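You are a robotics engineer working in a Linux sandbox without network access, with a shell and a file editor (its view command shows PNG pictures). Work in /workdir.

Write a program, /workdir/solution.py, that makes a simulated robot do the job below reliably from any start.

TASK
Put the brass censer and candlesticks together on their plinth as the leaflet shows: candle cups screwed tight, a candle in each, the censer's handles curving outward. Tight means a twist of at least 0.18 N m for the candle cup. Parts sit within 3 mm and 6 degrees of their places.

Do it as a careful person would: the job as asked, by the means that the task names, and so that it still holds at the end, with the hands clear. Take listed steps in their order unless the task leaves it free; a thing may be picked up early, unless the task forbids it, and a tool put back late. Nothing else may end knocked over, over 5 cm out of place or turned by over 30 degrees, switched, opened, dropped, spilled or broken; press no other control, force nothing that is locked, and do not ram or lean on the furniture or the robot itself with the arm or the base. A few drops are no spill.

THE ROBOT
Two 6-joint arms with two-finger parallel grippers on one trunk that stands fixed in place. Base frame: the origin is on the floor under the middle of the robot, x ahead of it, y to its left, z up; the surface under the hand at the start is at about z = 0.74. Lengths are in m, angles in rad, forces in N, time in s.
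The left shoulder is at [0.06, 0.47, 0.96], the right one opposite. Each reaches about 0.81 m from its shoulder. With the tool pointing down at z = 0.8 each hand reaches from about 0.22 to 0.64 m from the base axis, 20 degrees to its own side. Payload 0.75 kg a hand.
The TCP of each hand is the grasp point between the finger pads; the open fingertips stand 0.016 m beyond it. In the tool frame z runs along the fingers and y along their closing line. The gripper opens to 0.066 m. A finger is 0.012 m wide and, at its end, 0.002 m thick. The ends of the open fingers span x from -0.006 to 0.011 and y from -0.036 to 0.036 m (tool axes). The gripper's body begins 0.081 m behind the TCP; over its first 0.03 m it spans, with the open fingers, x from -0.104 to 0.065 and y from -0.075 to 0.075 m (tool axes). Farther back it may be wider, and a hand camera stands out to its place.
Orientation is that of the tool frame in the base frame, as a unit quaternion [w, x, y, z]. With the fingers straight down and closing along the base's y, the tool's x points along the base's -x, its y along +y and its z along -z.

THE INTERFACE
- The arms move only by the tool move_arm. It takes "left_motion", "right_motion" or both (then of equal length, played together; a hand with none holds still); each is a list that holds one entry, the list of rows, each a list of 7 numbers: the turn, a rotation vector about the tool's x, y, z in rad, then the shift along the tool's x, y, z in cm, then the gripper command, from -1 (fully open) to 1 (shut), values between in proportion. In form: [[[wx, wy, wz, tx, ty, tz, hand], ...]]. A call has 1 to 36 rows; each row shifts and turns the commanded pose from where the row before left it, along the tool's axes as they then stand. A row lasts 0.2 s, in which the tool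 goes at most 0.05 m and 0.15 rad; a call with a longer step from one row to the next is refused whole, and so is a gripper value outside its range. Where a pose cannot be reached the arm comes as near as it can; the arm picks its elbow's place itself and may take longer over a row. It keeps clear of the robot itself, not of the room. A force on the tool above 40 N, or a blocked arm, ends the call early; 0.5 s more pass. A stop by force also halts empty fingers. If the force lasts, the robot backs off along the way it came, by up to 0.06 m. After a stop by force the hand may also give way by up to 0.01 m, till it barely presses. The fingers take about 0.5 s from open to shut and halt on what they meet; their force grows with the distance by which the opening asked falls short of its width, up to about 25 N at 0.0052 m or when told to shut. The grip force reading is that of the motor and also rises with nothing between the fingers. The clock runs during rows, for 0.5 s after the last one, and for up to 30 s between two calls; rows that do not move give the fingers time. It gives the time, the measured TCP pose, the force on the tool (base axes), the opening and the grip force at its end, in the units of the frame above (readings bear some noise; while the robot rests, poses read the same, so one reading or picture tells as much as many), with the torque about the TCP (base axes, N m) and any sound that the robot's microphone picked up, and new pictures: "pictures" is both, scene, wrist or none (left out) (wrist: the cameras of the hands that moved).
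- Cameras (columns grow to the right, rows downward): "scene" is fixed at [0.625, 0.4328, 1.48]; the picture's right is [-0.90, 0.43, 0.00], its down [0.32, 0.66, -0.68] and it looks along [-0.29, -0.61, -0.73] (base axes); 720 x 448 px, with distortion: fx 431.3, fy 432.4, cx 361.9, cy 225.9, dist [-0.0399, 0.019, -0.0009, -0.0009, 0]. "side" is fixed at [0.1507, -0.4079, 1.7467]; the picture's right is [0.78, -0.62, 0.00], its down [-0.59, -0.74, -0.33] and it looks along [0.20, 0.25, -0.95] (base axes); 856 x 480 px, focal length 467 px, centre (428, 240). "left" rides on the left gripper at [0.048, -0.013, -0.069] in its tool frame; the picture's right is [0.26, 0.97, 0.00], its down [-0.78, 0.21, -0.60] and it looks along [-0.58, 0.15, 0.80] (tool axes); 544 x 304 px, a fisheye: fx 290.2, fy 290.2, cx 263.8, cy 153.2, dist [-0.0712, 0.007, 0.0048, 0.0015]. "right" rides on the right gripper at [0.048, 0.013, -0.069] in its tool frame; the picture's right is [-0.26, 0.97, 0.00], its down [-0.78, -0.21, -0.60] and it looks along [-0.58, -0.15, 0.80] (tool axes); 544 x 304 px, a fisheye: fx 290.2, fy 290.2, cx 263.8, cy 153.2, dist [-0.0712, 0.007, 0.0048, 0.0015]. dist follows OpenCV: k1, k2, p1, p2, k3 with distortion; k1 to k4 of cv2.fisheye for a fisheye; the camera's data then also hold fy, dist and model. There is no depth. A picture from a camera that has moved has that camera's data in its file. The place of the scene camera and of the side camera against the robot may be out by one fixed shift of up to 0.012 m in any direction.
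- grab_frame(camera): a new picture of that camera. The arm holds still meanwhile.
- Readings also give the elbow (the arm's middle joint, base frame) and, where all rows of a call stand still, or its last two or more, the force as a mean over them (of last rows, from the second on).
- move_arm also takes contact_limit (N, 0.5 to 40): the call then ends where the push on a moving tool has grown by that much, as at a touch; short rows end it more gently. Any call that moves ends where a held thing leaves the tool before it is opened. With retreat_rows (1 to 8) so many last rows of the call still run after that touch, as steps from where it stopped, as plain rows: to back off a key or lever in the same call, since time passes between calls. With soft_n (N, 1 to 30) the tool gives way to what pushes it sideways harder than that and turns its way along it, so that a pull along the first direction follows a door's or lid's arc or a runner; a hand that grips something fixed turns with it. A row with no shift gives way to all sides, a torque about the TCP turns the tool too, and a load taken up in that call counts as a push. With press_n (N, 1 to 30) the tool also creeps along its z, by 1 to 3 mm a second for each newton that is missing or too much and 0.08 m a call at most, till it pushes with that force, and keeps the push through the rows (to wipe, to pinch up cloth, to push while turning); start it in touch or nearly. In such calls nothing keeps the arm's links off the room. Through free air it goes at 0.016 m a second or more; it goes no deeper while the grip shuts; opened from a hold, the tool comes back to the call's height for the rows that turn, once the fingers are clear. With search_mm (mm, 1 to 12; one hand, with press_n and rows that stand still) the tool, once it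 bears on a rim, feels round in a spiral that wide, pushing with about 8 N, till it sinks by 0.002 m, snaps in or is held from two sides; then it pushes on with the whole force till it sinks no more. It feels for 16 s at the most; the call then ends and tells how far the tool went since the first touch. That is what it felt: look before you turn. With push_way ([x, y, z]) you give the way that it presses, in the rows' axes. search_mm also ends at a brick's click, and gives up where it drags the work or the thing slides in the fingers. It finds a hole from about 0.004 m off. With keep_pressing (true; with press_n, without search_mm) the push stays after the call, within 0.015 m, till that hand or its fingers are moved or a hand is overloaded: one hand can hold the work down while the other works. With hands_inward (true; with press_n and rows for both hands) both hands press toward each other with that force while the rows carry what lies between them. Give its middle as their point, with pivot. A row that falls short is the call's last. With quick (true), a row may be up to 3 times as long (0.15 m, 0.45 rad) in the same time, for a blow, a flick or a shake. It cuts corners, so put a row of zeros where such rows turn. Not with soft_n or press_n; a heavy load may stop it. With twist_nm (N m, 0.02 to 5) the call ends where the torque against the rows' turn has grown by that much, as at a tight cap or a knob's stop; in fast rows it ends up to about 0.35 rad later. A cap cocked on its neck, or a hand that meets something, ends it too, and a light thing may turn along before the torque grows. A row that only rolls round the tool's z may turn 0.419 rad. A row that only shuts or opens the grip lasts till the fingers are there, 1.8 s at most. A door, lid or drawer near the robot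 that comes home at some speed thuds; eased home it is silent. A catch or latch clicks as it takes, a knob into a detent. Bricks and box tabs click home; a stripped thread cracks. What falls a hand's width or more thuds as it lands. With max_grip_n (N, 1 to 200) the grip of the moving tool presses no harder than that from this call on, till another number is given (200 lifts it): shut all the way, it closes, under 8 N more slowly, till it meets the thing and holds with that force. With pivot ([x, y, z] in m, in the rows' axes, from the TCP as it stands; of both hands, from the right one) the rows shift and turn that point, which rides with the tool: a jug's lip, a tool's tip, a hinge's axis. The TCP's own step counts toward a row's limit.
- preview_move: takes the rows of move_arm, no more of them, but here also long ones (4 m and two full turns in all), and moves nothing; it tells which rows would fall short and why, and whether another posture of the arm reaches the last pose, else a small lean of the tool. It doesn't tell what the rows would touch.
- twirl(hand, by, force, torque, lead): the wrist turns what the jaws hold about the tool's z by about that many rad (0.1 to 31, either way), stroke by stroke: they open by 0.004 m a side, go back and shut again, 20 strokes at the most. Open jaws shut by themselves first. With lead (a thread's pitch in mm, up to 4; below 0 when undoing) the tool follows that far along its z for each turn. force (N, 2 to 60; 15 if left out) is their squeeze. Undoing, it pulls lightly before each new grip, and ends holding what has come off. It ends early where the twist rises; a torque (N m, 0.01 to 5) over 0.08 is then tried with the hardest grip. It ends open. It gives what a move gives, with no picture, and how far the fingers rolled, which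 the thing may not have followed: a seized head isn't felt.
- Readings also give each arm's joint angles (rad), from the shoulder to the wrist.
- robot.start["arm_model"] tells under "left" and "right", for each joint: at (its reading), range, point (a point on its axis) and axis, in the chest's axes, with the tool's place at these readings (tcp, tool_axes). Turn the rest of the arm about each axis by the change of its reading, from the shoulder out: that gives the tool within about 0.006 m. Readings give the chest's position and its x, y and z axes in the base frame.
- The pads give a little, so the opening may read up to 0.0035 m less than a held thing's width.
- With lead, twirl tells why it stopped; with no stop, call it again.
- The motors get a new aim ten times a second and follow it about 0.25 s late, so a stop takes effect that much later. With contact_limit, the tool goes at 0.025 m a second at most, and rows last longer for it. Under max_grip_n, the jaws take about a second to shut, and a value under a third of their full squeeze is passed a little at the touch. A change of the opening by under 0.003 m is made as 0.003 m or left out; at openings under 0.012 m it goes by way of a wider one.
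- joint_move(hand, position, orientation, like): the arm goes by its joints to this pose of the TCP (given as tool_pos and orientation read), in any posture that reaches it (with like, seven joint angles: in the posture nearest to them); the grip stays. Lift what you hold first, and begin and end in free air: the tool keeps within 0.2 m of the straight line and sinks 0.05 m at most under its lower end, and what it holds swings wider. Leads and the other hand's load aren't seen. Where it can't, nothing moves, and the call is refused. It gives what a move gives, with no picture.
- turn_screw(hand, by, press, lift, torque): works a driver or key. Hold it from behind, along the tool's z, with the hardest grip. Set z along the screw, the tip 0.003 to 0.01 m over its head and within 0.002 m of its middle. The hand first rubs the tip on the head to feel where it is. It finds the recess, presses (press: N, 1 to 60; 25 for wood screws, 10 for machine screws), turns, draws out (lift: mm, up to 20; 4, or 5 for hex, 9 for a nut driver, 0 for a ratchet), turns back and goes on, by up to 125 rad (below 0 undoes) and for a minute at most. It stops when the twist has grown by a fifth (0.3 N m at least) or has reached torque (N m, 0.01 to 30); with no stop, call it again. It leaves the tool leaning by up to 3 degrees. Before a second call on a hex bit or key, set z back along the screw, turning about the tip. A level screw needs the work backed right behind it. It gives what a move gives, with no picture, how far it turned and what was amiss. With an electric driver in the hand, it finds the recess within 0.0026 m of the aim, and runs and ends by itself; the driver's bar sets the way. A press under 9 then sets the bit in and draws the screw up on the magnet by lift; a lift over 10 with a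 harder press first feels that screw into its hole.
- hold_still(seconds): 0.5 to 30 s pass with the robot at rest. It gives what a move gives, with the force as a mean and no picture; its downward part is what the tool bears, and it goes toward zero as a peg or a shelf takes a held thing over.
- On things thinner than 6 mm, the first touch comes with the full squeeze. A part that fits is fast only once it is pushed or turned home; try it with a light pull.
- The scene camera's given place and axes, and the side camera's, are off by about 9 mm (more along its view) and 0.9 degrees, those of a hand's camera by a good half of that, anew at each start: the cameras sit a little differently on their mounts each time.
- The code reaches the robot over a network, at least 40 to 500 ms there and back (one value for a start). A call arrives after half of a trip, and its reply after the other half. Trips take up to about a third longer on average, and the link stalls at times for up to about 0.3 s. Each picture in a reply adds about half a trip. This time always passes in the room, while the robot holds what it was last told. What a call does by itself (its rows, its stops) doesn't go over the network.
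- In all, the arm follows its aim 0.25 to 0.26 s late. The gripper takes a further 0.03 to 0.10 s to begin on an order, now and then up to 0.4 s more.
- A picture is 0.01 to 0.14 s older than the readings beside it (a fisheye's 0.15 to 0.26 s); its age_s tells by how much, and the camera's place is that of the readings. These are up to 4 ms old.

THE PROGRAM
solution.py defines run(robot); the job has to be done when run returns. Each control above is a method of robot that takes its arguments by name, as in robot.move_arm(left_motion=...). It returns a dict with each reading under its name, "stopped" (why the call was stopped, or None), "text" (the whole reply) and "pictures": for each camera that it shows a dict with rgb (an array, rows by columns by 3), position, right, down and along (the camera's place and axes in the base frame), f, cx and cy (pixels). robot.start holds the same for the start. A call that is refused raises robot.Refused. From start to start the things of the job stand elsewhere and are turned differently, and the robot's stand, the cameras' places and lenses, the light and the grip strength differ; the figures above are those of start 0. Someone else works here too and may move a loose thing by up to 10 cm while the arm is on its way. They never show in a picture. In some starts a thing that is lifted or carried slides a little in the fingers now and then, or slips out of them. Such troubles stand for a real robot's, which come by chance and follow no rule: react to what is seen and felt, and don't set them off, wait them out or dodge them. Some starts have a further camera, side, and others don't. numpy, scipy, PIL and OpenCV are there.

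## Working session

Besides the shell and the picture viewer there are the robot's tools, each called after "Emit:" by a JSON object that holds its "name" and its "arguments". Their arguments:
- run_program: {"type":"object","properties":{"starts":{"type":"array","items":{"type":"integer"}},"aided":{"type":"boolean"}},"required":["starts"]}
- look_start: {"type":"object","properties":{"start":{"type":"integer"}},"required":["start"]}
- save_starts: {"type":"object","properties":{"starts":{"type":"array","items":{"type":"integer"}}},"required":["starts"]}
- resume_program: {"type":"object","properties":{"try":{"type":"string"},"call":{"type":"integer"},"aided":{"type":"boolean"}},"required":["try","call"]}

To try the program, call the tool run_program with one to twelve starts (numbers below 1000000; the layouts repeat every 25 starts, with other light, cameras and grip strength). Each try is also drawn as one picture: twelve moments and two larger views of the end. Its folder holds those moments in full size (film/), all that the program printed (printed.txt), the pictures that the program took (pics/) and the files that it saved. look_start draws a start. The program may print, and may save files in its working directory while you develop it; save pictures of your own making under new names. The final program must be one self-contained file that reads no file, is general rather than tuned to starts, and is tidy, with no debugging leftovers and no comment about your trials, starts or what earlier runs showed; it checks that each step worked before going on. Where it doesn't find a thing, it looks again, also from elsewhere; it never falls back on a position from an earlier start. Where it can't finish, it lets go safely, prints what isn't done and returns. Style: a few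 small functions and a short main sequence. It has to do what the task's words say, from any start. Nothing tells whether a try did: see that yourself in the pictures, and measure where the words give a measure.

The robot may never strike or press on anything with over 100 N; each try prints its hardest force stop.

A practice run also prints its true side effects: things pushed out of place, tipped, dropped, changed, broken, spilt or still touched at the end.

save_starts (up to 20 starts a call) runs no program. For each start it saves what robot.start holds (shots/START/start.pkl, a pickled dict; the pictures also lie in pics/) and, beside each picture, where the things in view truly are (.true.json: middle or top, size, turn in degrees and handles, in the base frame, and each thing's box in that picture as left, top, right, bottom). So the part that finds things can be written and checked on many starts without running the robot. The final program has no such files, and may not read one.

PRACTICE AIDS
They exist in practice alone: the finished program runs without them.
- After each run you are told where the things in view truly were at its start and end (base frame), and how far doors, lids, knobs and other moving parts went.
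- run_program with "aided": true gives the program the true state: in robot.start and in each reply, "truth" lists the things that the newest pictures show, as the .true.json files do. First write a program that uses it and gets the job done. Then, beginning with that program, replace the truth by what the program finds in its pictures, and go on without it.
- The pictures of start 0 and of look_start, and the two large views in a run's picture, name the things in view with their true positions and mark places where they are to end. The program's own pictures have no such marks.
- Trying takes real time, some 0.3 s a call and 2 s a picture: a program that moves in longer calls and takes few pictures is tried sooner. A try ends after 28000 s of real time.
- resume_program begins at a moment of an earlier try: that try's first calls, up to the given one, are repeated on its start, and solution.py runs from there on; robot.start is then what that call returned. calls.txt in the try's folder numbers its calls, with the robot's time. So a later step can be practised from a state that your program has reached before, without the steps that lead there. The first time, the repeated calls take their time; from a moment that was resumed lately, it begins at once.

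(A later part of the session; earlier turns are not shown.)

```bash
cd /workdir; cat src/a_geom.py src/b_shape.py src/c_parts.py
```

```text
"""Puts the brass altar set together on its plinth, in the leaflet's order.

The hand cameras do the measuring: the edges of known shapes are fitted to each picture, and one
filter keeps the parts' places together with the errors of the arms' readings.
"""
from dataclasses import dataclass
from itertools import product

import cv2
import numpy as np
from scipy.linalg import block_diag
from scipy.spatial import ConvexHull, KDTree
from scipy.spatial.transform import Rotation

MM = 0.001
DEG = np.pi / 180
UP = np.array([0.0, 0.0, 1.0])


# ---------------------------------------------------------------- poses

def frame(place=(0, 0, 0), turn=(0, 0, 0)):
    """A pose from a place and a rotation vector or matrix."""
    pose = np.eye(4)
    pose[:3, :3] = turn if np.ndim(turn) == 2 else cv2.Rodrigues(np.array(turn, float))[0]
    pose[:3, 3] = place
    return pose


def inverse(pose):
    return frame(-pose[:3, :3].T @ pose[:3, 3], pose[:3, :3].T)


def apply(pose, points):
    return np.asarray(points) @ pose[:3, :3].T + pose[:3, 3]


def rotvec(matrix):
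    return Rotation.from_matrix(matrix).as_rotvec()


def nudged(pose, step):
    """The pose shifted and turned about its own origin, both in the outer axes."""
    return frame(pose[:3, 3] + step[:3], frame(turn=step[3:])[:3, :3] @ pose[:3, :3])


def raised(pose, height):
    return frame(UP * height) @ pose


def turned(pose, period):
    """The pose turned about its z by each multiple of the period, or finely all round."""
    return [pose @ frame(turn=UP * turn) for turn in np.arange(0, 2 * np.pi - 0.1, period or 15 * DEG)]


def gap(goal, pose):
    """The step that nudges pose into goal."""
    return np.r_[goal[:3, 3] - pose[:3, 3], rotvec(goal[:3, :3] @ pose[:3, :3].T)]


def turn_onto(start, end):
    """The least rotation that brings one direction onto another."""
    return Rotation.align_vectors([end], [start])[0].as_matrix()


def heading(pose):
    return np.arctan2(pose[1, 0], pose[0, 0])


def lean(pose):
    return np.arccos(np.clip(pose[2, 2], -1, 1))


def length(vectors):
    return np.linalg.norm(vectors, axis=-1)


def unit(vectors):
    return vectors / np.maximum(length(vectors), 1e-12)[..., None]


# ---------------------------------------------------------------- shapes

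class Solid:
    """A counter-clockwise outline (mm), spun about z or, given a depth range, drawn out along y."""
    CELL = 0.25 * MM

    def __init__(self, outline, depth=None, hollow=False):
        self.corners = np.array(outline, float) * MM
        self.depth = None if depth is None else np.array(depth, float) * MM
        self.hollow = hollow
        self.sides = np.roll(self.corners, -1, 0) - self.corners
        self.normals = unit(self.sides)[:, ::-1] * [1, -1]
        self.origin = self.corners.min(0) - 2 * MM
        self.raster = None

    def holds(self, points, margin):
        """Which points lie inside by more than the margin."""
        if self.raster is None:
            cells = (self.corners - self.origin) / self.CELL
            image = np.zeros(np.int32(cells.max(0) + 9)[::-1], np.uint8)
            cv2.fillPoly(image, [np.int32(np.round(cells * 16))], 1, shift=4)
            if self.depth is None and self.corners[:, 0].min() == 0:
                image[:, :9] = image[:, 9:10]
            inner, outer = (cv2.distanceTransform(m, cv2.DIST_L2, 3) for m in (image, 1 - image))
            self.raster = np.where(image, inner - 1, -outer) * self.CELL
        x, y, z = np.moveaxis(points, -1, 0)
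        across = np.hypot(x, y) if self.depth is None else x
        rows, cols = (np.clip((v - o) / self.CELL + 0.5, 0, n - 1).astype(int)
                      for v, o, n in zip((z, across), self.origin[::-1], self.raster.shape))
        inside = self.raster[rows, cols] > margin
        if self.depth is not None:
            inside &= (y > self.depth[0] + margin) & (y < self.depth[1] - margin)
        return inside

    def edges(self, pitch):
        """Rows of (point, tangent, the two faces' normals) along all edges."""
        def spread(size):
            count = max(1, int(size / pitch + 0.3))
            return (np.arange(count)[:, None] + 0.5) / count

        def lift(pair, y=0.0):
            return np.array([pair[0], y, pair[1]])

        rows, along_y = [], np.array([0.0, 1.0, 0.0])
        for i, corner in enumerate(self.corners):
            before, after = self.normals[i - 1], self.normals[i]
            if self.depth is not None:
                near, far = self.depth
                rows.append((lift(corner, near) + spread(far - near) * along_y * (far - near),
                             along_y, lift(before), lift(after)))
                for y, sign in ((near, -1), (far, 1)):
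                    rows.append((lift(corner, y) + spread(length(self.sides[i])) * lift(self.sides[i]),
                                 unit(lift(self.sides[i])), sign * along_y, lift(after)))
            elif corner[0] > 0:
                angle = 2 * np.pi * spread(max(2 * np.pi * corner[0], 12 * pitch))
                out = np.hstack([np.cos(angle), np.sin(angle), 0 * angle])
                rows.append((out * corner[0] + UP * corner[1], np.cross(UP, out),
                             out * before[0] + UP * before[1], out * after[0] + UP * after[1]))
        edges = np.concatenate([np.stack(np.broadcast_arrays(*row), 1) for row in rows])
        edges[:, 2:] *= -1 if self.hollow else 1
        return edges

    def bands(self, pitch):
        """Rows of (radius, height, the normal's radial and upward part) over a spun solid's outside."""
        rows = [np.zeros((0, 4))]
        for corner, side, normal in zip(self.corners, self.sides, self.normals):
            if self.depth is None and normal[0] > 0.05:
                count = max(1, int(length(side) / pitch + 0.3))
                places = corner + (np.arange(count)[:, None] + 0.5) / count * side
                rows.append(np.c_[places, np.tile(normal, (count, 1))])
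        return np.concatenate(rows)


def block(x, y, z, hollow=False):
    """A box from its ranges (mm); a single number stands for a range about zero."""
    x, y = ((-v, v) if np.isscalar(v) else v for v in (x, y))
    return Solid([(x[0], z[0]), (x[1], z[0]), (x[1], z[1]), (x[0], z[1])], y, hollow)


class Shape:
    """A union of solids with pockets, which can tell what edges it shows to an eye.

    A polished face does not show where it is seen at a grazing angle, since it then mirrors what lies behind.
    """

    def __init__(self, *solids, pitch=1.5, polished=True):
        self.solids, self.pitch, self.grazing = solids, pitch * MM, 0.11 * polished
        self.all_edges = np.concatenate([s.edges(self.pitch) for s in solids])
        self.bands = np.concatenate([s.bands(self.pitch) for s in solids])
        self.low, self.high = self.all_edges[:, 0].min(0), self.all_edges[:, 0].max(0)
        self.size, self.middle = length(self.high - self.low), (self.low + self.high) / 2
        self.dots = np.unique(np.round(self.all_edges[:, 0] / (4 * MM)), axis=0, return_index=True)[1]
        self.dots, self.real = self.all_edges[self.dots, 0], None

    def holds(self, points, margin=0.25 * MM):
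        inside = np.zeros(points.shape[:-1], bool)
        for solid in self.solids:
            inside = inside & ~solid.holds(points, -margin) if solid.hollow else inside | solid.holds(points, margin)
        return inside

    def edges(self):
        """The solids' edges without those that lie flat on, or inside, the whole."""
        if self.real is None:
            point, _, first, second = np.moveaxis(self.all_edges, 1, 0)
            ring = np.linspace(0, 2 * np.pi, 24, endpoint=False)[:, None, None] + 0.13
            around = np.cos(ring) * first + np.sin(ring) * np.cross(self.all_edges[:, 1], first)
            filled = self.holds(point + 1.2 * MM * around, 0).mean(0)
            sharp = (first * second).sum(1) < 0.5
            self.real = (filled > 0) & (filled < 0.9) & ~(sharp & (abs(filled - 0.5) < 0.09))
        return self.all_edges[self.real]

    def outline(self, eye):
        """Points, tangents, outward directions, and which of them are contours and which are creases."""
        point, tangent, first, second = np.moveaxis(self.edges(), 1, 0)
        facing = [(n * unit(eye - point)).sum(1) > self.grazing for n in (first, second)]
        contour = facing[0] != facing[1]
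        crease = facing[0] & facing[1] & ((first * second).sum(1) < (0.7 if len(self.bands) else 0.98))
        parts = [(point, tangent, first + second, contour, crease)]
        radius, height, outward, upward = self.bands.T
        cosine = (radius - upward * (eye[2] - height) / outward) / max(np.hypot(*eye[:2]), 1e-6)
        for sign in (-1, 1):
            angle = np.arctan2(eye[1], eye[0]) + sign * np.arccos(np.clip(cosine, -1, 1))
            out = np.c_[np.cos(angle), np.sin(angle), 0 * angle]
            parts.append((out * radius[:, None] + np.outer(height, UP), np.outer(outward, UP) - out * upward[:, None],
                          out * outward[:, None] + np.outer(upward, UP), abs(cosine) < 1, np.zeros(len(out), bool)))
        return [np.concatenate(column) for column in zip(*parts)]

    def hides(self, eye, points, margin=0.25 * MM):
        """Which points this shape hides from the eye; all in the shape's own frame."""
        rays = eye - points
        with np.errstate(divide='ignore', invalid='ignore'):
            ends = (np.array([self.low, self.high])[:, None] - points) / rays
        enter, leave = np.maximum(ends.min(0).max(1), 0), np.minimum(ends.max(0).min(1), 1)
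        hit = enter < leave
        if hit.any():
            steps = enter[hit, None] + (leave - enter)[hit, None] * np.linspace(0.1, 1, 40) ** 1.6
            hit[hit] = self.holds(points[hit, None] + steps[..., None] * rays[hit, None], margin).any(1)
        return hit


# ---------------------------------------------------------------- the parts (mm, z up from the underside)

def spun(*profile, bore=0):
    """A turned solid from its (radius, height) profile, going up the outside."""
    return Solid([(bore, profile[0][1]), *profile, (bore, profile[-1][1])])


@dataclass(eq=False)
class Kind:
    name: str
    shape: Shape
    period: float = 0       # the least turn that leaves it the same; 0 for a round thing
    matter: str = 'brass'
    grip: tuple = (0, 0)    # the x and z at which the fingers take it
    width: float = 0        # its width there
    flats: tuple = ()       # unless it is round, the ways to take it: bearing (degrees), x, z and a drawback
    bearer: object = None   # the kind on which it goes
    seat: tuple = (0, 0)    # its x and z there
    entry: float = 0        # how far above its seat it first meets its bearer
    thread: float = 0       # how far it is screwed down from its seat

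    @property
    def pinch(self):
        return np.array([self.grip[0], 0, self.grip[1]]) * MM


PLINTH = Kind('plinth', Shape(
    block(155.4, 52, (4.8, 26)), block((-156.3, -119.2), 55.9, (0, 10)), block((119.2, 156.3), 55.9, (0, 10)),
    block(29.8, 22.6, (20, 26), hollow=True),
    block((-137.8, -86.9), 25.6, (20, 26), hollow=True), block((86.9, 137.8), 25.6, (20, 26), hollow=True),
    pitch=4, polished=False), np.pi, 'rosewood')
PEDESTAL = Kind('pedestal', Shape(
    block(28.9, 21.9, (0, 13.2)), spun((18.5, 13.2), (19.7, 17.1), (12.7, 22), (12.9, 27.2), (17.5, 33.7)),
    block(7.7, 4.6, (33.7, 46.3)), pitch=2), np.pi,
    grip=(0, 43), width=15, flats=((90, 0, 43, 0), (270, 0, 43, 0)), bearer=PLINTH, seat=(0, 20), entry=6)
BOWL = Kind('bowl', Shape(
    spun((16.4, 0), (17.9, 3.3), (29.6, 15.6), (30, 23.2), (30, 32.6), (24.8, 41.8), (27.2, 50), (21.5, 50),
         (19.3, 18.3)),
    block((-47, -25), 8.9, (18.1, 35.6)), block((25, 47), 8.9, (18.1, 35.6)),
    block((-43.6, -34.9), 5.2, (20.5, 35.6), hollow=True), block((34.9, 43.6), 5.2, (20.5, 35.6), hollow=True),
    pitch=2), np.pi, grip=(0, 49), width=54, bearer=PEDESTAL, seat=(0, 34), entry=12)
HANDLE = Kind('handle', Shape(block(4.2, 4.8, (0, 13.7)), Solid(
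    [(-4, 13.7), (4, 13.7), (4, 27.7), (8.6, 39.3), (18.2, 47.2), (20.1, 54.3), (15.4, 57.7), (3.6, 49.9),
     (-3.1, 33.7)], (-5.7, 5.7))), 2 * np.pi,
    grip=(3.5, 40), width=11.5, flats=((0, 3.5, 40, 0), (180, 3.5, 40, 3), (90, 0, 25, 4), (270, 0, 25, 4)),
    bearer=BOWL, seat=(39.2, 20.5), entry=15)
LID = Kind('lid', Shape(
    spun((18.4, 0), (18.1, 6), (26.1, 6), (26.4, 15.3), (21.9, 22.4), (9.3, 28.2), (9.3, 30.6), (2.4, 30.6),
         (2.4, 42.2)), pitch=2), grip=(0, 39.5), width=4.6, bearer=BOWL, seat=(0, 44), entry=6)
FINIAL = Kind('finial', Shape(
    spun((8.7, 0), (8.5, 2.3), (7.4, 6.7), (8.5, 8.3), (11.2, 14.4), (7.5, 23.1), (0.3, 32.2))),
    grip=(0, 15), width=21, bearer=LID, seat=(0, 31), entry=11)
FOOT = Kind('candlestick foot', Shape(
    block(24.8, 24.8, (0, 14.2)), spun((21.3, 14.2), (21.7, 17.6), (16.6, 20.8), (17.1, 25.9), (3, 25.9), (3, 103.9)),
    pitch=2), np.pi / 2, grip=(0, 85), width=6, bearer=PLINTH, seat=(112.3, 20), entry=6)
STEM = Kind('stem', Shape(
    spun((8, 0), (11.4, 2.4), (8.7, 5.3), (13.8, 14.3), (13.8, 19.4), (13.2, 24.7), (5.6, 43.3), (8.4, 47.3),
         (10.9, 51.1), (8, 53), (9.5, 55.9), bore=3.7)),
    grip=(0, 19), width=27.8, bearer=FOOT, seat=(0, 27), entry=77)
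PAN = Kind('drip pan', Shape(
    spun((10, 0), (28.7, 2.4), (29.1, 12), (27, 12), (25, 6.5), (13.3, 6.4), (11.1, 9.9), bore=3.7),
    pitch=2.5), grip=(0, 11), width=57, bearer=FOOT, seat=(0, 83), entry=21)
CUP = Kind('candle cup', Shape(
    spun((8, 0), (10.5, 2), (8.2, 4.6), (12.1, 10.2), (13.1, 25.1), (14.3, 28.6), (9.2, 28.6), (8.3, 14.9))),
    grip=(0, 18), width=25.5, bearer=FOOT, seat=(0, 98), entry=6.5, thread=4.6)
CANDLE = Kind('candle', Shape(spun((8, 0), (7.9, 53.4), (3, 60)), pitch=2, polished=False), matter='wax',
              grip=(0, 42), width=16, bearer=CUP, seat=(0, 14.9), entry=14)
HANDLE_RACK = Kind('handle rack', Shape(block(14, 50.2, (0, 17.6)), pitch=3, polished=False), np.pi, 'wood')
CANDLE_RACK = Kind('candle rack', Shape(block(15.1, 50.1, (0, 14.2)), pitch=3, polished=False), np.pi, 'wood')

TABLE, TRAY = 0.740, 0.744
CENSER_PARTS = (PEDESTAL, BOWL, LID, FINIAL, HANDLE_RACK)
CANDLESTICK_PARTS = (FOOT, STEM, PAN, CUP, CANDLE_RACK)
ORDER = (PEDESTAL, BOWL, HANDLE, LID, FINIAL, FOOT, STEM, PAN, CUP, CANDLE)
PAIRS = (HANDLE, FOOT, STEM, PAN, CUP, CANDLE)
BROAD = (PEDESTAL, BOWL, LID, FOOT)
PEGGED = (FINIAL, STEM, PAN, CUP)
RACKED = {HANDLE_RACK: HANDLE, CANDLE_RACK: CANDLE}
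RACK_HOLES = [frame(np.array([0, y, 2.5]) * MM) for y in (-30, 30)]
```

```bash
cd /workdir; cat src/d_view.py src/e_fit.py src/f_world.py
```

```text
# ---------------------------------------------------------------- pictures

def ramp(value, zero, one):
    return np.clip((value - zero) / (one - zero), 0, 1)


def matter_maps(colour):
    """For each material, how much each pixel looks like it."""
    red, green, blue = np.moveaxis(colour + 4, -1, 0)
    warm, yellow = np.log(red / green), np.log(green / blue)
    brass = np.maximum(ramp(yellow, 0.55, 0.75), ramp(green, 238, 252))
    wood = ramp(yellow, 0.12, 0.25) * ramp(warm, 0.55, 0.4)
    table = np.percentile(green[wood > 0.9], 70) if (wood > 0.9).any() else 1
    return dict(brass=cv2.morphologyEx(brass, cv2.MORPH_CLOSE, np.ones((3, 3))),
                wax=ramp(warm, 0.5, 1.15) * ramp(yellow, 0.7, 0.5),
                wood=wood * ramp(yellow, 0.75, 0.6),
                rosewood=np.maximum(1 - wood, ramp(green / np.float32(table), 0.6, 0.4)),
                cloth=ramp(warm, 0.2, 0.35) * ramp(yellow, 0.28, 0.2),
                paper=ramp(np.maximum(warm, yellow), 0.2, 0.14) * ramp(green / np.float32(table), 0.7, 0.85))


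class View:
    """A picture with its lens, its colour gradients and the camera's pose as far as it is known."""

    def __init__(self, picture, pose):
        self.lens, self.pose, self.fingers = picture, pose, None
        self.colour = cv2.GaussianBlur(picture['rgb'].astype(np.float32), (0, 0), 0.7)
        self.slopes = [cv2.Scharr(self.colour, -1, *order, scale=1 / 32) for order in ((1, 0), (0, 1))]
        self.matter = matter_maps(self.colour)
        self.size = np.array(self.colour.shape[1::-1])

    @property
    def eye(self):
        return self.pose[:3, 3]

    def project(self, points):
        """The pixels at which points show."""
        lens = self.lens
        points = (points - self.eye) @ self.pose[:3, :3]
        off_axis = np.maximum(length(points[..., :2]), 1e-9)
        angle = np.arctan2(off_axis, points[..., 2])
        bent = angle * np.polyval([*lens['dist'][::-1], 1], np.minimum(angle, 1.3) ** 2)
        return points[..., :2] * (bent / off_axis)[..., None] * [lens['f'], lens['fy']] + [lens['cx'], lens['cy']]

    def sample(self, image, pixels):
        pixels = pixels.astype(np.float32)
        return cv2.remap(image, pixels, None, cv2.INTER_LINEAR, borderMode=cv2.BORDER_REPLICATE)

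    def shows(self, points):
        pixels = self.project(points)
        return ((pixels > 4) & (pixels < self.size - 5)).all(-1)

    def contrast(self, pixels, normals):
        """How strongly the colour changes along the normals."""
        across, down = (self.sample(slope, pixels) for slope in self.slopes)
        return length(across * normals[..., :1] + down * normals[..., 1:])

    def steps(self, pixels, normals, reach):
        """Edges on the normal through each pixel: offsets, and strengths from 0 to 1."""
        offsets = np.arange(-reach - 1, reach + 1.01, 0.5)
        line = pixels[:, None] + offsets[:, None] * normals[:, None]
        aside = normals[:, None, ::-1] * [1, -1]
        profile = sum(self.contrast(line + shift * aside, normals[:, None]) for shift in (-1.2, 0, 1.2)) / 3
        before, middle, after = profile[:, :-2], profile[:, 1:-1], profile[:, 2:]
        peak = (middle > before) & (middle >= after)
        shift = 0.25 * (before - after) / np.minimum(before - 2 * middle + after, -1e-6)
        strength = np.maximum(middle - 2.5, 0)
        strength = peak * strength / (strength + 8)
        best = np.argsort(-strength, 1)[:, :6]
        return [np.take_along_axis(a, best, 1) for a in (offsets[1:-1] + np.clip(shift, -0.5, 0.5), strength)]


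# ---------------------------------------------------------------- fitting a shape to a picture

def spread_of(shift, turn):
    """A pose's covariance from its deviations in mm and degrees, one for all three axes or one each."""
    return np.diag(np.r_[np.full(3, MM) * shift, np.full(3, DEG) * turn] ** 2)


def lever(points):
    """How points, given from a centre, move with a nudge about that centre."""
    turning = np.swapaxes(np.cross(np.eye(3), points[..., None, :]), -1, -2)
    return np.concatenate([np.broadcast_to(np.eye(3), turning.shape), turning], -1)


def hidden(eye, points, things):
    """Which points the things hide from the eye."""
    result = np.zeros(len(points), bool)
    for thing in things:
        if not result.all():
            result[~result] = thing.hides(eye, points[~result])
    return result


class Trace:
    """The edges that a thing should show in a view, and how their pixels move when it is nudged."""

    def __init__(self, view, kind, pose, others, most=240):
        self.view, self.kind, shape = view, kind, kind.shape
        eye = apply(inverse(pose), view.eye)
        point, tangent, outward, contour, crease = shape.outline(eye)
        keep = np.flatnonzero((contour | crease) & view.shows(apply(pose, point)))
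        stride = 1 + len(keep) // (2 * most)
        keep = keep[::stride]
        keep = keep[~shape.hides(eye, point[keep])]
        keep = keep[~hidden(view.eye, apply(pose, point[keep]), others)]
        beyond = point[keep] + 1.5 * MM * unit(outward[keep])
        beyond += 0.1 * unit(beyond - eye)
        alike = [other for other in others if other.kind and other.kind.matter == kind.matter]
        self.rim = contour[keep] & ~shape.hides(eye, beyond) & ~hidden(view.eye, apply(pose, beyond), alike)
        self.weight = np.where(contour[keep], 1, 0.5)
        points = apply(pose, point[keep])
        self.pixels = view.project(points)
        slopes = np.stack([view.project(points + 1e-5 * axis) - self.pixels for axis in np.eye(3)], -1) / 1e-5
        along, out = (np.einsum('nij,nj->ni', slopes, v[keep] @ pose[:3, :3].T) for v in (tangent, outward))
        self.normals = unit(along)[:, ::-1] * [1, -1]
        self.normals *= np.where((self.normals * out).sum(1) < 0, -1, 1)[:, None]
        self.motion = slopes @ lever(points - pose[:3, 3])
        self.across = np.einsum('ni,nij->nj', self.normals, self.motion)
        self.extent = (length(along) * shape.pitch * stride)[self.rim].sum()

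    def border(self, pixels, normals, margin):
        """How much the thing's material lies inside the pixels and not outside."""
        inside, outside = (self.view.sample(self.view.matter[self.kind.matter], pixels + side * margin * normals)
                           for side in (-1, 1))
        return inside * (1 - outside)

    def rate(self, nudges, margin):
        """How well the rim lies on the picture after each nudge."""
        some = np.flatnonzero(self.rim)[::1 + self.rim.sum() // 70]
        pixels = self.pixels[some] + np.einsum('nij,kj->kni', self.motion[some], nudges)
        contrast = self.view.contrast(pixels, self.normals[some])
        return (self.border(pixels, self.normals[some], margin) + 0.5 * contrast / (contrast + 10)).mean(1)

    def doubt(self, spread):
        """How far the edges may be off, in pixels."""
        return np.sqrt(((self.across @ spread) * self.across).sum(1).mean())

    def seek(self, spread, count=700):
        """The best of many nudges within the spread, drawn ever closer round the best so far."""
        values, vectors = np.linalg.eigh(spread)
        root, best, scale = vectors * np.sqrt(np.maximum(values, 0)), np.zeros(6), 1.3
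        draws, doubt = np.random.default_rng(0), self.doubt(spread)
        while scale * doubt > 1:
            tries = np.vstack([best, best + scale * draws.normal(size=(count, 6))])
            margin = np.clip(0.5 * scale * doubt, 2, max(2, self.extent / 40))
            best = tries[np.argmax(self.rate(tries @ root.T, margin) - 0.004 * (tries ** 2).sum(1))]
            scale /= 2.2
        return root @ best

    def settle(self, spread, offset, blurs):
        """Draws the edges onto the picture's; offset is how far the pose is already from the expected one.

        Gives the further nudge, what the picture tells about it (matrix and vector) and the share of the
        edges that were met. A seventh unknown takes up a rim that shows a little too wide or too narrow.
        """
        found, strength = self.view.steps(self.pixels, self.normals, max(3, round(2.5 * blurs[0])))
        pixels = self.pixels[:, None] + found[..., None] * self.normals[:, None]
        border = self.border(pixels, self.normals[:, None], 2)
        strength = strength * np.where(self.rim[:, None], 0.25 + 0.75 * border, 0.6)
        design, nudge = np.c_[self.across, self.rim], np.zeros(7)
        for blur in blurs:
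            pull = strength * np.exp(-0.5 * ((found - (design @ nudge)[:, None]) / blur) ** 2)
            met = pull.sum(1) / (pull.sum(1) + 0.1)
            weighted = design.T * met * self.weight / max(1, len(met) / 80) / (0.5 * blur) ** 2
            matrix = weighted @ design + np.diag([0] * 6 + [1 / 0.4 ** 2])
            vector = weighted @ ((pull * found).sum(1) / (pull.sum(1) + 1e-9))
            link = matrix[:6, 6] / matrix[6, 6]
            info, told = matrix[:6, :6] - np.outer(link, matrix[6, :6]), vector[:6] - link * vector[6]
            told = told + info @ offset
            nudge[:6] = spread @ np.linalg.solve(np.eye(6) + info @ spread, told) - offset
            nudge[6] = (vector[6] - matrix[6, :6] @ nudge[:6]) / matrix[6, 6]
        return nudge[:6], info, told, np.average(met, weights=self.weight * (1 + self.rim))


@dataclass
class Fit:
    pose: np.ndarray
    info: np.ndarray
    told: np.ndarray
    met: float          # the share of the edges that were met
    border: float       # the share of the rim at which the material ends
    extent: float       # the rim's length in pixels
    score: float

    @property
    def good(self):
        return bool(self.met > 0.55 and self.border > 0.2)

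    @property
    def blank(self):
        return bool(self.met + 3 * self.border < 0.5)

    def evidence(self, spread):
        """The picture's log-likelihood if the expected pose has this spread."""
        mixed = np.eye(6) + self.info @ spread
        return (self.told @ spread @ np.linalg.solve(mixed, self.told) - np.linalg.slogdet(mixed)[1]) / 2


def refine(view, kind, expected, spread, others, pose):
    """Settles a thing's edges from a pose on; None where too little of it shows."""
    for blurs in ((2.5, 2.5, 2, 2, 1.5, 1.5), (1.5, 1.2, 1.2, 1, 1, 1)):
        trace = Trace(view, kind, pose, others)
        if trace.rim.sum() < 10:
            return None
        nudge, info, told, met = trace.settle(spread, gap(pose, expected), blurs)
        pose = nudged(pose, nudge)
    border = trace.border((trace.pixels + trace.motion @ nudge)[None], trace.normals, 2.5)[0, trace.rim].mean()
    off = gap(pose, expected)
    return Fit(pose, info, told, met, border, trace.extent,
               met + 0.3 * border - 0.002 * off @ np.linalg.solve(spread, off))


def fit(view, kind, expected, spread, others):
    """Fits a thing near its expected pose; None where too little of it would show."""
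    trace = Trace(view, kind, expected, others)
    if trace.rim.sum() < 10 or trace.extent < max(40, 10 * trace.doubt(spread)):
        return None
    starts = [expected] + ([nudged(expected, trace.seek(spread))] if trace.doubt(spread) > 1.5 else [])
    fits = [found for start in starts if (found := refine(view, kind, expected, spread, others, start))]
    return max(fits, key=lambda found: found.score, default=None)


# ---------------------------------------------------------------- what is known of the things' places

def carried(arm_to_point, axes=np.eye(3)):
    """How a point moves and turns with a nudge, given in those axes, of the thing that carries it."""
    return np.vstack([lever(arm_to_point), np.eye(6)[3:]]) @ block_diag(axes, axes)


class Body:
    """A thing with its pose on its parent: another thing, a hand or, with none, the table."""

    def __init__(self, kind):
        self.kind, self.parent, self.local = kind, None, np.eye(4)
        self.seen = None        # in the newest picture: True, False, or None if it was out of sight
        self.gone = False       # whether that picture showed nothing like it in its place
        self.doubted = False    # whether it has to be found anew
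        self.sightings, self.misses = 0, 0
        self.origin = None      # its parent and pose before it was last picked up

    @property
    def pose(self):
        return self.local if self.parent is None else self.parent.pose @ self.local

    @property
    def place(self):
        return self.pose[:3, 3]

    @property
    def root(self):
        return self.parent.root if isinstance(self.parent, Body) else self

    def rests_on(self, other):
        return self.parent is other or isinstance(self.parent, Body) and self.parent.rests_on(other)

    def motion(self, point):
        return carried(point - self.place, np.eye(3) if self.parent is None else self.parent.pose[:3, :3])

    def correct(self, step):
        self.local = nudged(self.local, step)

    @property
    def dots(self):
        return apply(self.pose, self.kind.shape.dots)

    def hides(self, eye, points):
        inward = inverse(self.pose)
        return self.kind.shape.hides(apply(inward, eye), apply(inward, points))


class World:
    """A Kalman filter over the poses of all things and the errors of both arms."""

    def __init__(self):
        self.cov, self.slots, self.bodies = np.zeros((0, 0)), {}, []
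        self.back = 0.5         # the farthest x of any thing
        self.pegs = []          # points on the pegs that hold parts on the trays
        self.balks = []         # poses in which a hand failed to take a part
        self.lost = {}          # for each kind, where one was when it went missing

    def reset(self, node, spread):
        """Forgets what was known of a thing or an arm, but for this spread."""
        if node not in self.slots:
            self.slots[node] = slice(len(self.cov), len(self.cov) + len(spread))
            self.cov = block_diag(self.cov, spread)
        self.fade(self.slots[node], 0, spread)

    def fade(self, slot, kept, spread):
        self.cov[slot] *= kept
        self.cov[:, slot] *= kept
        self.cov[slot, slot] += spread

    def loosen(self, body, spread):
        self.fade(self.slots[body], 1, spread)

    def put(self, body, parent, pose, spread):
        """Notes that a body is now on that parent."""
        body.parent, body.local = parent, pose if parent is None else inverse(parent.pose) @ pose
        self.reset(body, spread)
        if body not in self.bodies:
            self.bodies.append(body)
        return body

    def forget(self, body):
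        if body.sightings > 1:
            self.lost[body.kind] = body.place
        self.bodies = [b for b in self.bodies if b is not body and not b.rests_on(body)]

    def of_kind(self, kind):
        return [body for body in self.bodies if body.kind is kind]

    def in_sight(self, body):
        """Whether the newest picture showed the body or, unless it showed it missing, something joined to it."""
        return body.seen or body.misses < 2 and any(b.seen for b in self.bodies if b.root is body.root)

    def motion(self, node, point):
        """How a point that rides on the node moves with each of the unknowns."""
        rows = np.zeros((6, len(self.cov)))
        while node is not None:
            rows[:, self.slots[node]] = node.motion(point)
            node = node.parent
        return rows

    def expect(self, arm, view, body):
        """How a body's pose before the camera moves with the unknowns, its spread, and what may hide the body."""
        view.pose = arm.camera
        link = self.motion(body, body.place) - self.motion(arm, body.place)
        ray = body.place - view.eye
        noise = spread_of(0.1 + 0.7 * length(ray), 0.02 / body.kind.shape.size)
        noise[:3, :3] += np.outer(ray, ray) * 0.004 ** 2
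        others = [arm.pads() if body.parent is arm else arm.fingers()] + [b for b in self.bodies if b is not body]
        return link, link @ self.cov @ link.T + noise, others

    def allow(self, arm, view, body, shift):
        """Loosens a body by the spread shift if the view shows that it has moved."""
        _, tight, others = self.expect(arm, view, body)
        wide = tight + body.motion(body.place) @ shift @ body.motion(body.place).T
        found = fit(view, body.kind, body.pose, wide, others)
        if found and found.good and found.evidence(wide) - found.evidence(tight) > 15:
            unmoved = fit(view, body.kind, body.pose, tight, others)
            dbg('MOVED' if not unmoved or found.met > unmoved.met + 0.09 else 'stays', body.kind.name, gap(found.pose, body.pose) * U, round(found.evidence(wide) - found.evidence(tight)), round(found.met * 100), unmoved and round(unmoved.met * 100))
            if not unmoved or found.met > unmoved.met + 0.09:
                self.loosen(body, shift)

    def measure(self, arm, view, body):
        """Fits one body to the view and learns from it."""
        link, spread, others = self.expect(arm, view, body)
        found = fit(view, body.kind, body.pose, spread, others)
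        body.found = found  # dbg
        body.seen, body.gone = found and found.good, found and found.blank
        body.misses = 0 if body.seen else body.misses + (found is not None)
        if body.seen:
            gain = self.cov @ link.T @ np.linalg.inv(np.eye(6) + found.info @ spread)
            step = gain @ found.told
            self.cov = self.cov - gain @ found.info @ link @ self.cov
            self.cov = (self.cov + self.cov.T) / 2
            for node, slot in self.slots.items():
                node.correct(step[slot])
            view.pose = arm.camera
            body.sightings += 1
        return body.seen

    def study(self, arm, view):
        """Fits all bodies to the view: first what is in the hand, then the large and the well known."""
        def order(body):
            size = body.kind.shape.size / length(body.place - view.eye)
            doubt = np.sqrt(np.trace(self.cov[self.slots[body], self.slots[body]][:3, :3]))
            return body.parent is not arm, -size / (doubt + 3 * MM)

        for body in sorted(self.bodies, key=order):
            body.seen = body.gone = None
            if length(body.place - view.eye) < 0.4 + body.kind.shape.size / 2:
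                self.measure(arm, view, body)
```

```bash
cd /workdir; cat src/g_arm.py src/h_travel.py
```

```text
# ---------------------------------------------------------------- the arms

JOINTS = [0, 1, 3, 4, 5, 6]
WIDEST = 0.066
PAD = np.array([2.5, 0, 8]) * MM    # where the fingers hold best, in the hand's frame
FINGER_HULLS = [ConvexHull(np.array(corners) * MM).equations for corners in (
    [(9, 0, 16), (-1, 0, 16), (-23, 0, -45), (16, 0, -45), (14, 21, -19), (-14, 21, -19)],
    [(14, 19, -17), (16, 31, -21), (17, 36, -32), (21, 33, -55), (-21, 36, -30), (-26, 0, -55), (16, 0, -55),
     (-26, 55, -60)])]


class Trouble(Exception):
    """A step did not work out."""


def within_hull(eye, points, planes, margin):
    """Which lines from the eye to the points pass through a convex hull."""
    start, end = (p @ planes[:, :3].T + planes[:, 3] - margin for p in (eye, points))
    crossing = start / np.where(start == end, 1e-12, start - end)
    enter, leave = np.where(start > 0, crossing, 0).max(1), np.where(end > 0, crossing, 1).min(1)
    return (enter < leave) & ~((start > 0) & (end > 0)).any(1)


@dataclass
class Fingers:
    pose: np.ndarray
    width: float
    margin: float
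    kind = None

    def hides(self, eye, points):
        inward, result = inverse(self.pose), np.zeros(len(points), bool)
        for side in (-1, 1):
            start, ends = (apply(inward, p) * [1, side, 1] - [0, self.width / 2, 0] for p in (eye, points))
            for planes in FINGER_HULLS:
                result |= within_hull(start, ends, planes, self.margin)
        return result


class Linkage:
    """An arm's geometry, with the errors by which its hand lies elsewhere than it is read.

    The errors: joint offsets, sag, play, the hand's mount, the shoulder's mount, and a rest that holds
    only near the present posture.
    """
    parent = None
    REST = spread_of(1.0, 0.25)
    SPREAD = block_diag(np.diag(np.r_[[0.03] * 6, 0.05, 0.05, 0.3, 0.3, [0.003] * 6] ** 2),
                        spread_of(1.5, 0.5), spread_of(3, 0.3), REST)

    def __init__(self, start, side):
        model = start['arm_model'][side]
        chest = frame(start['chest position'], np.array(start['chest axes']).T)
        self.zero = np.array(model['at'])[JOINTS]
        self.axes = unit(np.array(model['axis'])[JOINTS] @ chest[:3, :3].T)
        self.points = apply(chest, np.array(model['point'])[JOINTS])
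        self.tool = chest @ frame(model['tcp'], Rotation.from_matrix(np.array(model['tool_axes']).T).as_matrix())
        self.low, self.high = (np.array(model['range'])[JOINTS] + [0.08, -0.08]).T
        self.low[2], self.low[4] = 0.48, 0.3        # short of the stretched elbow and the straight wrist
        self.shoulder = self.points[1]
        self.errors = np.zeros(len(self.SPREAD))
        self.joints, self.slack, self.misread = self.zero, np.zeros(6), np.eye(4)

    def chain(self, joints):
        """The tool's pose by the plain geometry, and the joints' axes and places."""
        pose, axes, points = np.eye(4), [], []
        for axis, point, angle in zip(self.axes, self.points, joints - self.zero):
            axes.append(pose[:3, :3] @ axis)
            points.append(apply(pose, point))
            turn = frame(turn=axis * angle)
            turn[:3, 3] = point - turn[:3, :3] @ point
            pose = pose @ turn
        return pose @ self.tool, np.array(axes), np.array(points)

    def burdens(self, joints):
        """Numbers in proportion to the torque that the arm's weight puts on each joint."""
        pose, axes, points = self.chain(joints)
        masses = np.array([[0.8, 0.4, 1]] * 2 + [[0, 0.4, 1]] + [[0, 0, 1]] * 3)
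        places = np.array([points[2], points[4], apply(pose, -0.1 * UP)])
        return (axes * np.cross(UP, masses @ places - masses.sum(1)[:, None] * points)).sum(1)

    def bending(self, joints):
        """How the true joint angles depend on the first errors."""
        return np.c_[np.eye(6), np.diag(self.burdens(joints))[:, 1:5], np.diag(self.slack)]

    def hand_at(self, joints):
        """The hand's true pose at these joint readings, and how it moves with each joint."""
        bend, mount, base, rest = np.split(self.errors, [16, 22, 28])
        pose, axes, points = self.chain(joints + self.bending(joints) @ bend)
        slopes = np.vstack([np.cross(axes, pose[:3, 3] - points).T, axes.T])
        stand = frame(self.shoulder + base[:3], base[3:]) @ frame(-self.shoulder)
        return nudged(stand @ pose @ self.misread @ frame(mount[:3], mount[3:]), rest), slopes

    def correct(self, step):
        self.errors = self.errors + step
        self.pose, slopes = self.hand_at(self.joints)
        self.effects = np.c_[slopes @ self.bending(self.joints), carried(np.zeros(3), self.pose[:3, :3]),
                             carried(self.pose[:3, 3] - self.shoulder), np.eye(6)]

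    def motion(self, point):
        return carried(point - self.pose[:3, 3]) @ self.effects

    def arm_angles(self, wrist):
        """The bearing, the upper arm's droop and the elbow's bend that bring the wrist to a place."""
        upper, fore = length(np.diff(self.points[[1, 2, 4]], axis=0))
        x, y, z = wrist - self.shoulder
        reach = np.clip(length([x, y, z]), 0.1, 0.99 * (upper + fore))
        near, far = np.arccos((reach ** 2 + np.array([1, -1]) * (upper ** 2 - fore ** 2)) / (2 * reach) / [upper, fore])
        return np.array([self.axes[0, 2] * np.arctan2(y, x), -np.arctan2(z, np.hypot(x, y)) - near, near + far])

    def posture_for(self, goal):
        """The joints for a pose by the plain geometry, regardless of their limits."""
        wrist = apply(goal @ inverse(self.tool), self.points[4])
        joints = np.r_[self.zero[:3] + self.arm_angles(wrist) - self.arm_angles(self.points[4]), 0, 0, 0]
        pose, axes, _ = self.chain(joints)
        forearm = np.array([axes[3], axes[4], np.cross(axes[3], axes[4])])
        turn = forearm @ goal[:3, :3] @ pose[:3, :3].T @ forearm.T
        pitch = np.arccos(np.clip(turn[0, 0], -1, 1))
        return np.r_[joints[:3], np.arctan2(turn[1, 0], -turn[2, 0]), pitch, np.arctan2(*turn[0, 1:])]

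    def solve(self, goal, joints=None, stiff=0.3):
        """The joints that bring the hand nearest to a pose, and by how much they miss it.

        stiff is the length by which a turn's error counts against a shift's.
        """
        joints = np.clip(self.posture_for(goal) if joints is None else joints, self.low, self.high)
        weights, tried = np.repeat([1, stiff], 3), []
        for _ in range(25):
            pose, slopes = self.hand_at(joints)
            miss, slopes = gap(goal, pose) * weights, slopes * weights[:, None]
            tried.append((joints, length(miss)))
            step = slopes.T @ miss
            for _ in range(2):
                slopes = slopes * ~((joints <= self.low) & (step < 0) | (joints >= self.high) & (step > 0))
                step = np.linalg.solve(slopes.T @ slopes + 1e-5 * np.eye(6), slopes.T @ miss)
            joints = np.clip(joints + step / max(1, abs(step).max() / 0.4), self.low, self.high)
            if abs(step).max() < 1e-4:
                break
        return min(tried, key=lambda pair: pair[1])


class Arm(Linkage):
    """Moves an arm by its joints, taking up the band in which each of them sticks."""

    def __init__(self, robot, world, side):
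        super().__init__(robot.start, side)
        self.robot, self.world, self.side = robot, world, side
        world.reset(self, self.SPREAD)
        self.note(robot.start)
        picture = robot.start['pictures'][side]
        axes = Rotation.from_matrix(np.array([picture[k] for k in ('right', 'down', 'along')]).T).as_matrix()
        self.mount = inverse(self.read) @ frame(picture['position'], axes)
        self.bias, self.opening, self.tuned = np.zeros(6), WIDEST, False
        self.lose_aim()

    @property
    def camera(self):
        return self.pose @ self.mount

    @property
    def place(self):
        return self.pose[:3, 3]

    @property
    def load(self):
        return next((body for body in self.world.bodies if body.parent is self), None)

    def holds(self, kind):
        return -min(5, kind.width / 2) < self.width / MM - kind.width < 3.5

    def fingers(self, margin=1.2 * MM):
        return Fingers(self.pose, self.width, margin)

    def pads(self):
        """The fingers as they hide what they hold, whose edges show right up to them."""
        return Fingers(self.pose, max(self.width, self.load.kind.width * MM) + 1.2 * MM, 0)

    def play(self, spread):
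        """The spread of the load's pose in the hand, from that of its slide and swivel between the pads."""
        swing = carried(self.load.local[:3, 3] - PAD)
        return swing @ spread @ swing.T

    def note(self, reply):
        """Takes in the readings of a reply."""
        joints = np.array(reply[self.side + '_joint angles'])[JOINTS]
        kept, end = np.exp(-length(joints - self.joints) / 0.6), self.world.slots[self].stop
        self.world.fade(slice(end - 6, end), kept, (1 - kept ** 2) * self.REST)
        self.errors[-6:] *= kept
        w, *xyz = reply[self.side + '_orientation']
        self.read = frame(reply[self.side + '_tool_pos'], Rotation.from_quat([*xyz, w]).as_matrix())
        self.joints, self.misread = joints, inverse(self.chain(joints)[0]) @ self.read
        self.width, self.reply = reply[self.side + '_gripper_width'], reply
        self.correct(0)
        return reply

    def lose_aim(self):
        """After a stop the robot goes on from about where the hand is."""
        self.aim, self.command, self.slack, self.anchored = self.joints, self.read, np.zeros(6), False

    def anchor(self):
        """Sets the robot's commanded pose to the known aim."""
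        command = self.chain(self.aim)[0]
        *xyz, w = Rotation.from_matrix(command[:3, :3]).as_quat()
        try:
            self.note(self.robot.joint_move(hand=self.side, position=command[:3, 3].tolist(), orientation=[w, *xyz],
                                            like=np.insert(self.aim, 2, 0).tolist()))
        except self.robot.Refused as refusal:
            dbg('ANCHOR REFUSED', refusal)
            self.send([command])
        else:
            self.command, self.anchored = command, True
            self.feel_load()

    def feel_load(self):
        dropped = self.load
        if dropped and not self.holds(dropped.kind):
            dbg('DROP', dropped.kind.name, dropped.place * 1000)
            self.world.forget(dropped)
            raise Trouble(f'the {dropped.kind.name} has left the fingers')

    def send(self, commands, **options):
        """Plays commanded poses; tells whether they ran to their end without meeting the twist asked for."""
        rows = []
        for command in commands:
            whole = gap(command, self.command)
            count = int(max(length(whole[:3]) / 0.047, length(whole[3:]) / 0.14)) + 1
            for _ in range(count):
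                shift, turn = whole.reshape(2, 3) / count @ self.command[:3, :3]
                rows.append([*turn, *100 * shift, 1 - 2 * self.opening / WIDEST])
                self.command = nudged(self.command, whole / count)
        for first in range(0, len(rows), 36):
            motion = {self.side + '_motion': [np.array(rows[first:first + 36]).tolist()]}
            stopped = self.note(self.robot.move_arm(**motion, **options))['stopped']
            if stopped:
                self.lose_aim()
            self.feel_load()
            if stopped and 'torque' not in stopped:
                raise Trouble(f'the {self.side} arm was {stopped}')
            if stopped:
                return False
        return True

    def paced(self, path, speed):
        """Points along a path of joint angles, one for each row, easing in and out."""
        poses = [self.chain(joints)[0] for joints in path]
        steps = np.array([gap(b, a) for a, b in zip(poses, poses[1:])])
        rows = np.max([abs(np.diff(path, axis=0))[:, :3].max(1) / 0.07, length(steps[:, :3]) / 0.025,
                       length(steps[:, 3:]) / 0.09], 0) / speed
        rows = np.r_[0, np.cumsum(rows + 1e-9)]
        share = np.linspace(0, 1, int(rows[-1]) + 3)[1:]
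        return np.array([np.interp(share ** 2 * (3 - 2 * share) * rows[-1], rows, angles) for angles in path.T]).T

    def lag(self, joints, slack):
        """How far the joints trail their aims under weight and friction, going the ways of slack (-1, 0 or 1)."""
        burdens = self.burdens(joints)
        sag = [0, -5, -6, 0, -2, 0] - burdens * [0, 27, 0, 60, 20, 0]
        friction = [2.7, 8, 7, 3, 3.5, 3] + abs(burdens) * [0, 14, 0, 15, 15, 0]
        return (sag + slack * friction) / 1000 + self.bias

    def follow(self, path, speed=1.0, free=True, **options):
        """Goes along a path of joint angles; after a move in free air it learns from what is left over."""
        if not self.anchored:
            self.relax()
        aims, reached, start = [], self.joints, self.joints
        for joints in self.paced(np.array([self.joints, *path]), speed):
            moving = abs(joints - reached) > 0.0008
            slack = np.where(moving, np.sign(joints - reached), self.slack)
            if not aims and (slack != self.slack).any():
                aims.append(np.where(slack != self.slack, reached + self.lag(reached, slack), self.aim))
            self.slack, reached = slack, np.where(moving, joints, reached)
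            self.aim = np.where(moving, joints + self.lag(joints, slack), self.aim)
            aims.append(self.aim)
        ended = self.send([self.chain(aim)[0] for aim in aims + aims[-1:]], **options)
        if abs(reached - self.joints).max() > 0.06:
            dbg('ASTRAY', (reached - self.joints) * 1000) if ended else 0
            self.anchored = False
        if free and self.anchored:
            went = (self.joints - start) * self.slack > 0.008
            self.bias += 0.3 * np.clip(reached - self.joints, -0.01, 0.01) * went
        return ended

    def dip(self, depth):
        """Lowers the hand by the shoulder alone, since every other joint jerks it aside."""
        self.follow([self.joints + np.eye(6)[1] * depth / -self.hand_at(self.joints)[1][2, 1]], 0.2, free=False)

    def feel_round(self):
        """Presses the load down and seeks in a small spiral till it sinks."""
        motion = {self.side + '_motion': [[[0] * 6 + [1]] * 2]}
        self.note(self.robot.move_arm(**motion, press_n=4, search_mm=2.5, push_way=(-self.read[2, :3]).tolist()))
        dbg('SEARCH', self.load.kind.name, [v for k, v in self.reply.items() if 'first touch' in k])
        self.lose_aim()
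        self.feel_load()

    def relax(self):
        """Stops pressing."""
        self.slack = np.zeros(6)
        self.aim = self.joints + self.lag(self.joints, self.slack)
        self.send([self.chain(self.aim)[0]]) if self.anchored else self.anchor()

    def line_to(self, goal):
        """The joint path of a straight line."""
        whole, path = gap(goal, self.pose), [self.joints]
        for share in np.linspace(0, 1, 2 + int(length(whole[:3]) / 0.015 + length(whole[3:]) / 0.2))[1:]:
            path.append(self.solve(nudged(self.pose, share * whole), path[-1])[0])
        return path[1:]

    def glide(self, goal, speed=0.5, **options):
        self.follow(self.line_to(goal), speed, **options)

    def set_opening(self, opening):
        self.opening = np.clip(opening, 0, WIDEST)
        self.send([self.command] * 4)

    def picture(self):
        self.send([self.command], pictures='wrist')
        return self.reply['pictures'][self.side]

    def look(self, watched=None):
        """Takes a picture and learns from it; what is held may have slid, and what is watched may have been moved."""
        view = View(self.picture(), self.camera)
        if self.load:
            self.world.allow(self, view, self.load, self.play(spread_of((2.5, 0.2, 4), (0.3, 5, 0.3))))
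        if watched:
            self.world.allow(self, view, watched.root, spread_of((6, 6, 0.3), (0.1, 0.1, 5)))
        self.world.study(self, view)
        view.fingers = self.fingers()
        return view


def finger_edges(width):
    """Points on the fingertips' outline in the hand's frame, with the direction in which each finger ends."""
    near, far, inner, outer = np.array([(9.14, 0.14, 16), (-1.14, 0, 16), (-10.2, 2.4, -10), (14.7, 15.5, -15)]) * MM
    rows = []
    for start, end, shares, outward in ((near, far, np.linspace(0.2, 0.8, 8), (0, -1, 0)),
                                        (far, inner, np.linspace(0.1, 1, 16), (0, -1, 0)),
                                        (near, outer, np.linspace(0.1, 0.75, 16), (1, 0, 1))):
        points = start + shares[:, None] * (end - start) + [0, width / 2, 0]
        rows += [np.stack(np.broadcast_arrays(points, unit(end - start), outward), 1) * [1, side, 1]
                 for side in (-1, 1)]
    return np.moveaxis(np.concatenate(rows), 1, 0)


def fit_mount(mount, width, pictures):
    """The camera's true pose on the hand, by the dark fingertips in the brightest of several pictures."""
    view = View(dict(pictures[0], rgb=np.max([picture['rgb'] for picture in pictures], 0)), mount)
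    points, tangents, outward = finger_edges(width)
    pixels = view.project(points)
    normals = unit(view.project(points + 1e-4 * tangents) - pixels)[:, ::-1] * [1, -1]
    normals *= np.sign(((view.project(points + 1e-4 * outward) - pixels) * normals).sum(1))[:, None]

    def rate(shifts):
        moved = view.project(points[::3] - shifts[:, None])
        inside, outside = (view.sample(view.colour, moved + side * normals[::3]).sum(-1) for side in (-2, 2))
        return np.clip(np.log((outside + 10) / (inside + 10)), -0.5, 0.8).mean(1)

    grid = np.stack(np.meshgrid(*[np.arange(-15, 15.1, 1) * MM] * 3), -1).reshape(-1, 3)
    nudge, spread = np.r_[grid[rate(grid).argmax()], 0, 0, 0], spread_of(5, 0.35)
    for blur in (3, 2, 2, 1.5, 1, 1, 1):
        pixels = []
        for change in np.vstack([np.zeros(6), 1e-6 * np.eye(6)]):
            view.pose = nudged(mount, nudge + change)
            pixels.append(view.project(points))
        design = ((np.array(pixels[1:]) - pixels[0]) * normals).sum(-1) / 1e-6
        found, strength = view.steps(pixels[0], normals, 6)
        pull = strength * np.exp(-0.5 * (found / blur) ** 2)
        weighted = design / (pull.sum(1) + 0.1) * 4
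        nudge = nudge + np.linalg.solve(weighted * pull.sum(1) @ design.T + np.linalg.inv(spread),
                                        weighted @ (pull * found).sum(1) - np.linalg.solve(spread, nudge))
    return nudged(mount, nudge)


# ---------------------------------------------------------------- keeping clear

def downward(place, bearing, pitch=0.0):
    """A hand pose whose camera looks toward the bearing, with the fingers swung out that way by the pitch."""
    return frame(place, UP * bearing) @ frame(turn=(0, np.pi - pitch, 0))


def hand_boxes(opening):
    """Boxes round the camera, the gripper's body, the wrist and the fingers, as corner pairs in the hand's frame."""
    fingers = np.array([[(-5, 0, 8), (11, 6, 16)], [(-8, 0, -2), (12, 11, 8)], [(-13, 0, -16), (15, 19, -2)],
                        [(-21, 0, -32), (17, 35, -16)], [(-27, 0, -81), (21, 42, -32)]]) * MM + [0, opening / 2, 0]
    rest = np.array([[(25, -35, -100), (68, 35, -55)], [(-45, -75, -160), (45, 75, -81)],
                     [(-104, -28, -160), (0, 28, -81)], [(-45, -45, -250), (45, 45, -160)]]) * MM
    return np.concatenate([rest, fingers, np.sort(fingers * [1, -1, 1], axis=1)])


class Room:
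    """What the hand has to keep clear of: the things, the table, the trunk, and the leaflet that leans back."""

    def __init__(self, world, skip=None):
        standing = [body for body in world.bodies if body is not skip and not isinstance(body.parent, Arm)]
        self.dots = np.concatenate([np.reshape(world.pegs, (-1, 3))] + [body.dots for body in standing])
        self.back = world.back = max(world.back, self.dots[:, 0].max(initial=0))

    def clearance(self, pose, boxes):
        """The least distance from these boxes of the hand to anything; only the fingers may come near the table."""
        near = apply(inverse(pose), self.dots[length(self.dots[:, :2] - apply(pose, -0.1 * UP)[:2]) < 0.2])[:, None]
        things = length(np.maximum(np.maximum(boxes[:, 0] - near, near - boxes[:, 1]), 0)).min(initial=1)
        picks = np.indices((2, 2, 2)).reshape(3, -1).T
        x, _, z = np.moveaxis(apply(pose, boxes[:, picks, range(3)]), -1, 0)
        leaflet = (self.back + 0.05 + 0.55 * (z - TABLE) - x).min()
        return min(things, leaflet, x.min() - 0.12, z.min() - TABLE + 10 * MM, z[:4].min() - TABLE - 10 * MM)


def travel(arm, joints):
    """Goes to a posture: straight up, across above all things, and straight down."""
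    room, goal, boxes = Room(arm.world), arm.hand_at(joints)[0], hand_boxes(arm.opening)
    if arm.load:
        dots = apply(arm.load.local, arm.load.kind.shape.dots)
        boxes = np.concatenate([boxes, [[dots.min(0), dots.max(0)]]])
    for height in max(arm.place[2], goal[2, 3]) + np.arange(0, 0.2, 0.015):
        first, last = (arm.solve(raised(pose, height - pose[2, 3]), seed, 0.1)[0]
                       for pose, seed in ((arm.pose, arm.joints), (goal, joints)))
        if min(room.clearance(arm.hand_at(q)[0], boxes) for q in np.linspace(first, last, 16)) > 0.022:
            break
    dbg('travel height %.3f' % height)
    for stop, speed in ((first, 0.7), (last, 1), (joints, 0.7)):
        if abs(stop - arm.joints).max() > 0.02 or stop is joints:
            arm.follow([stop], speed)
        if arm.anchored and stop is last:
            arm.anchor()


def look_at(arm, x, y, bearing, height=0.23, level=TABLE, slant=0.45):
    """Brings the open hand to a height over a place, or higher to keep clear, to look at it toward the bearing."""
    room, arm.opening = Room(arm.world), WIDEST
    for height in height + np.arange(0, 0.15, 0.015):
        between_fingers = [slant * (height + 0.07) - 0.048, arm.mount[1, 3] * min(height, 0.12) / 0.069, 0]
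        joints = arm.solve(downward((x, y, level + height), bearing) @ frame(between_fingers), stiff=0.1)[0]
        if room.clearance(arm.hand_at(joints)[0], hand_boxes(WIDEST)) > 0.022:
            break
    travel(arm, joints)


def bearing_of(arm, place):
    return np.arctan2(*(place - arm.shoulder)[1::-1])
```

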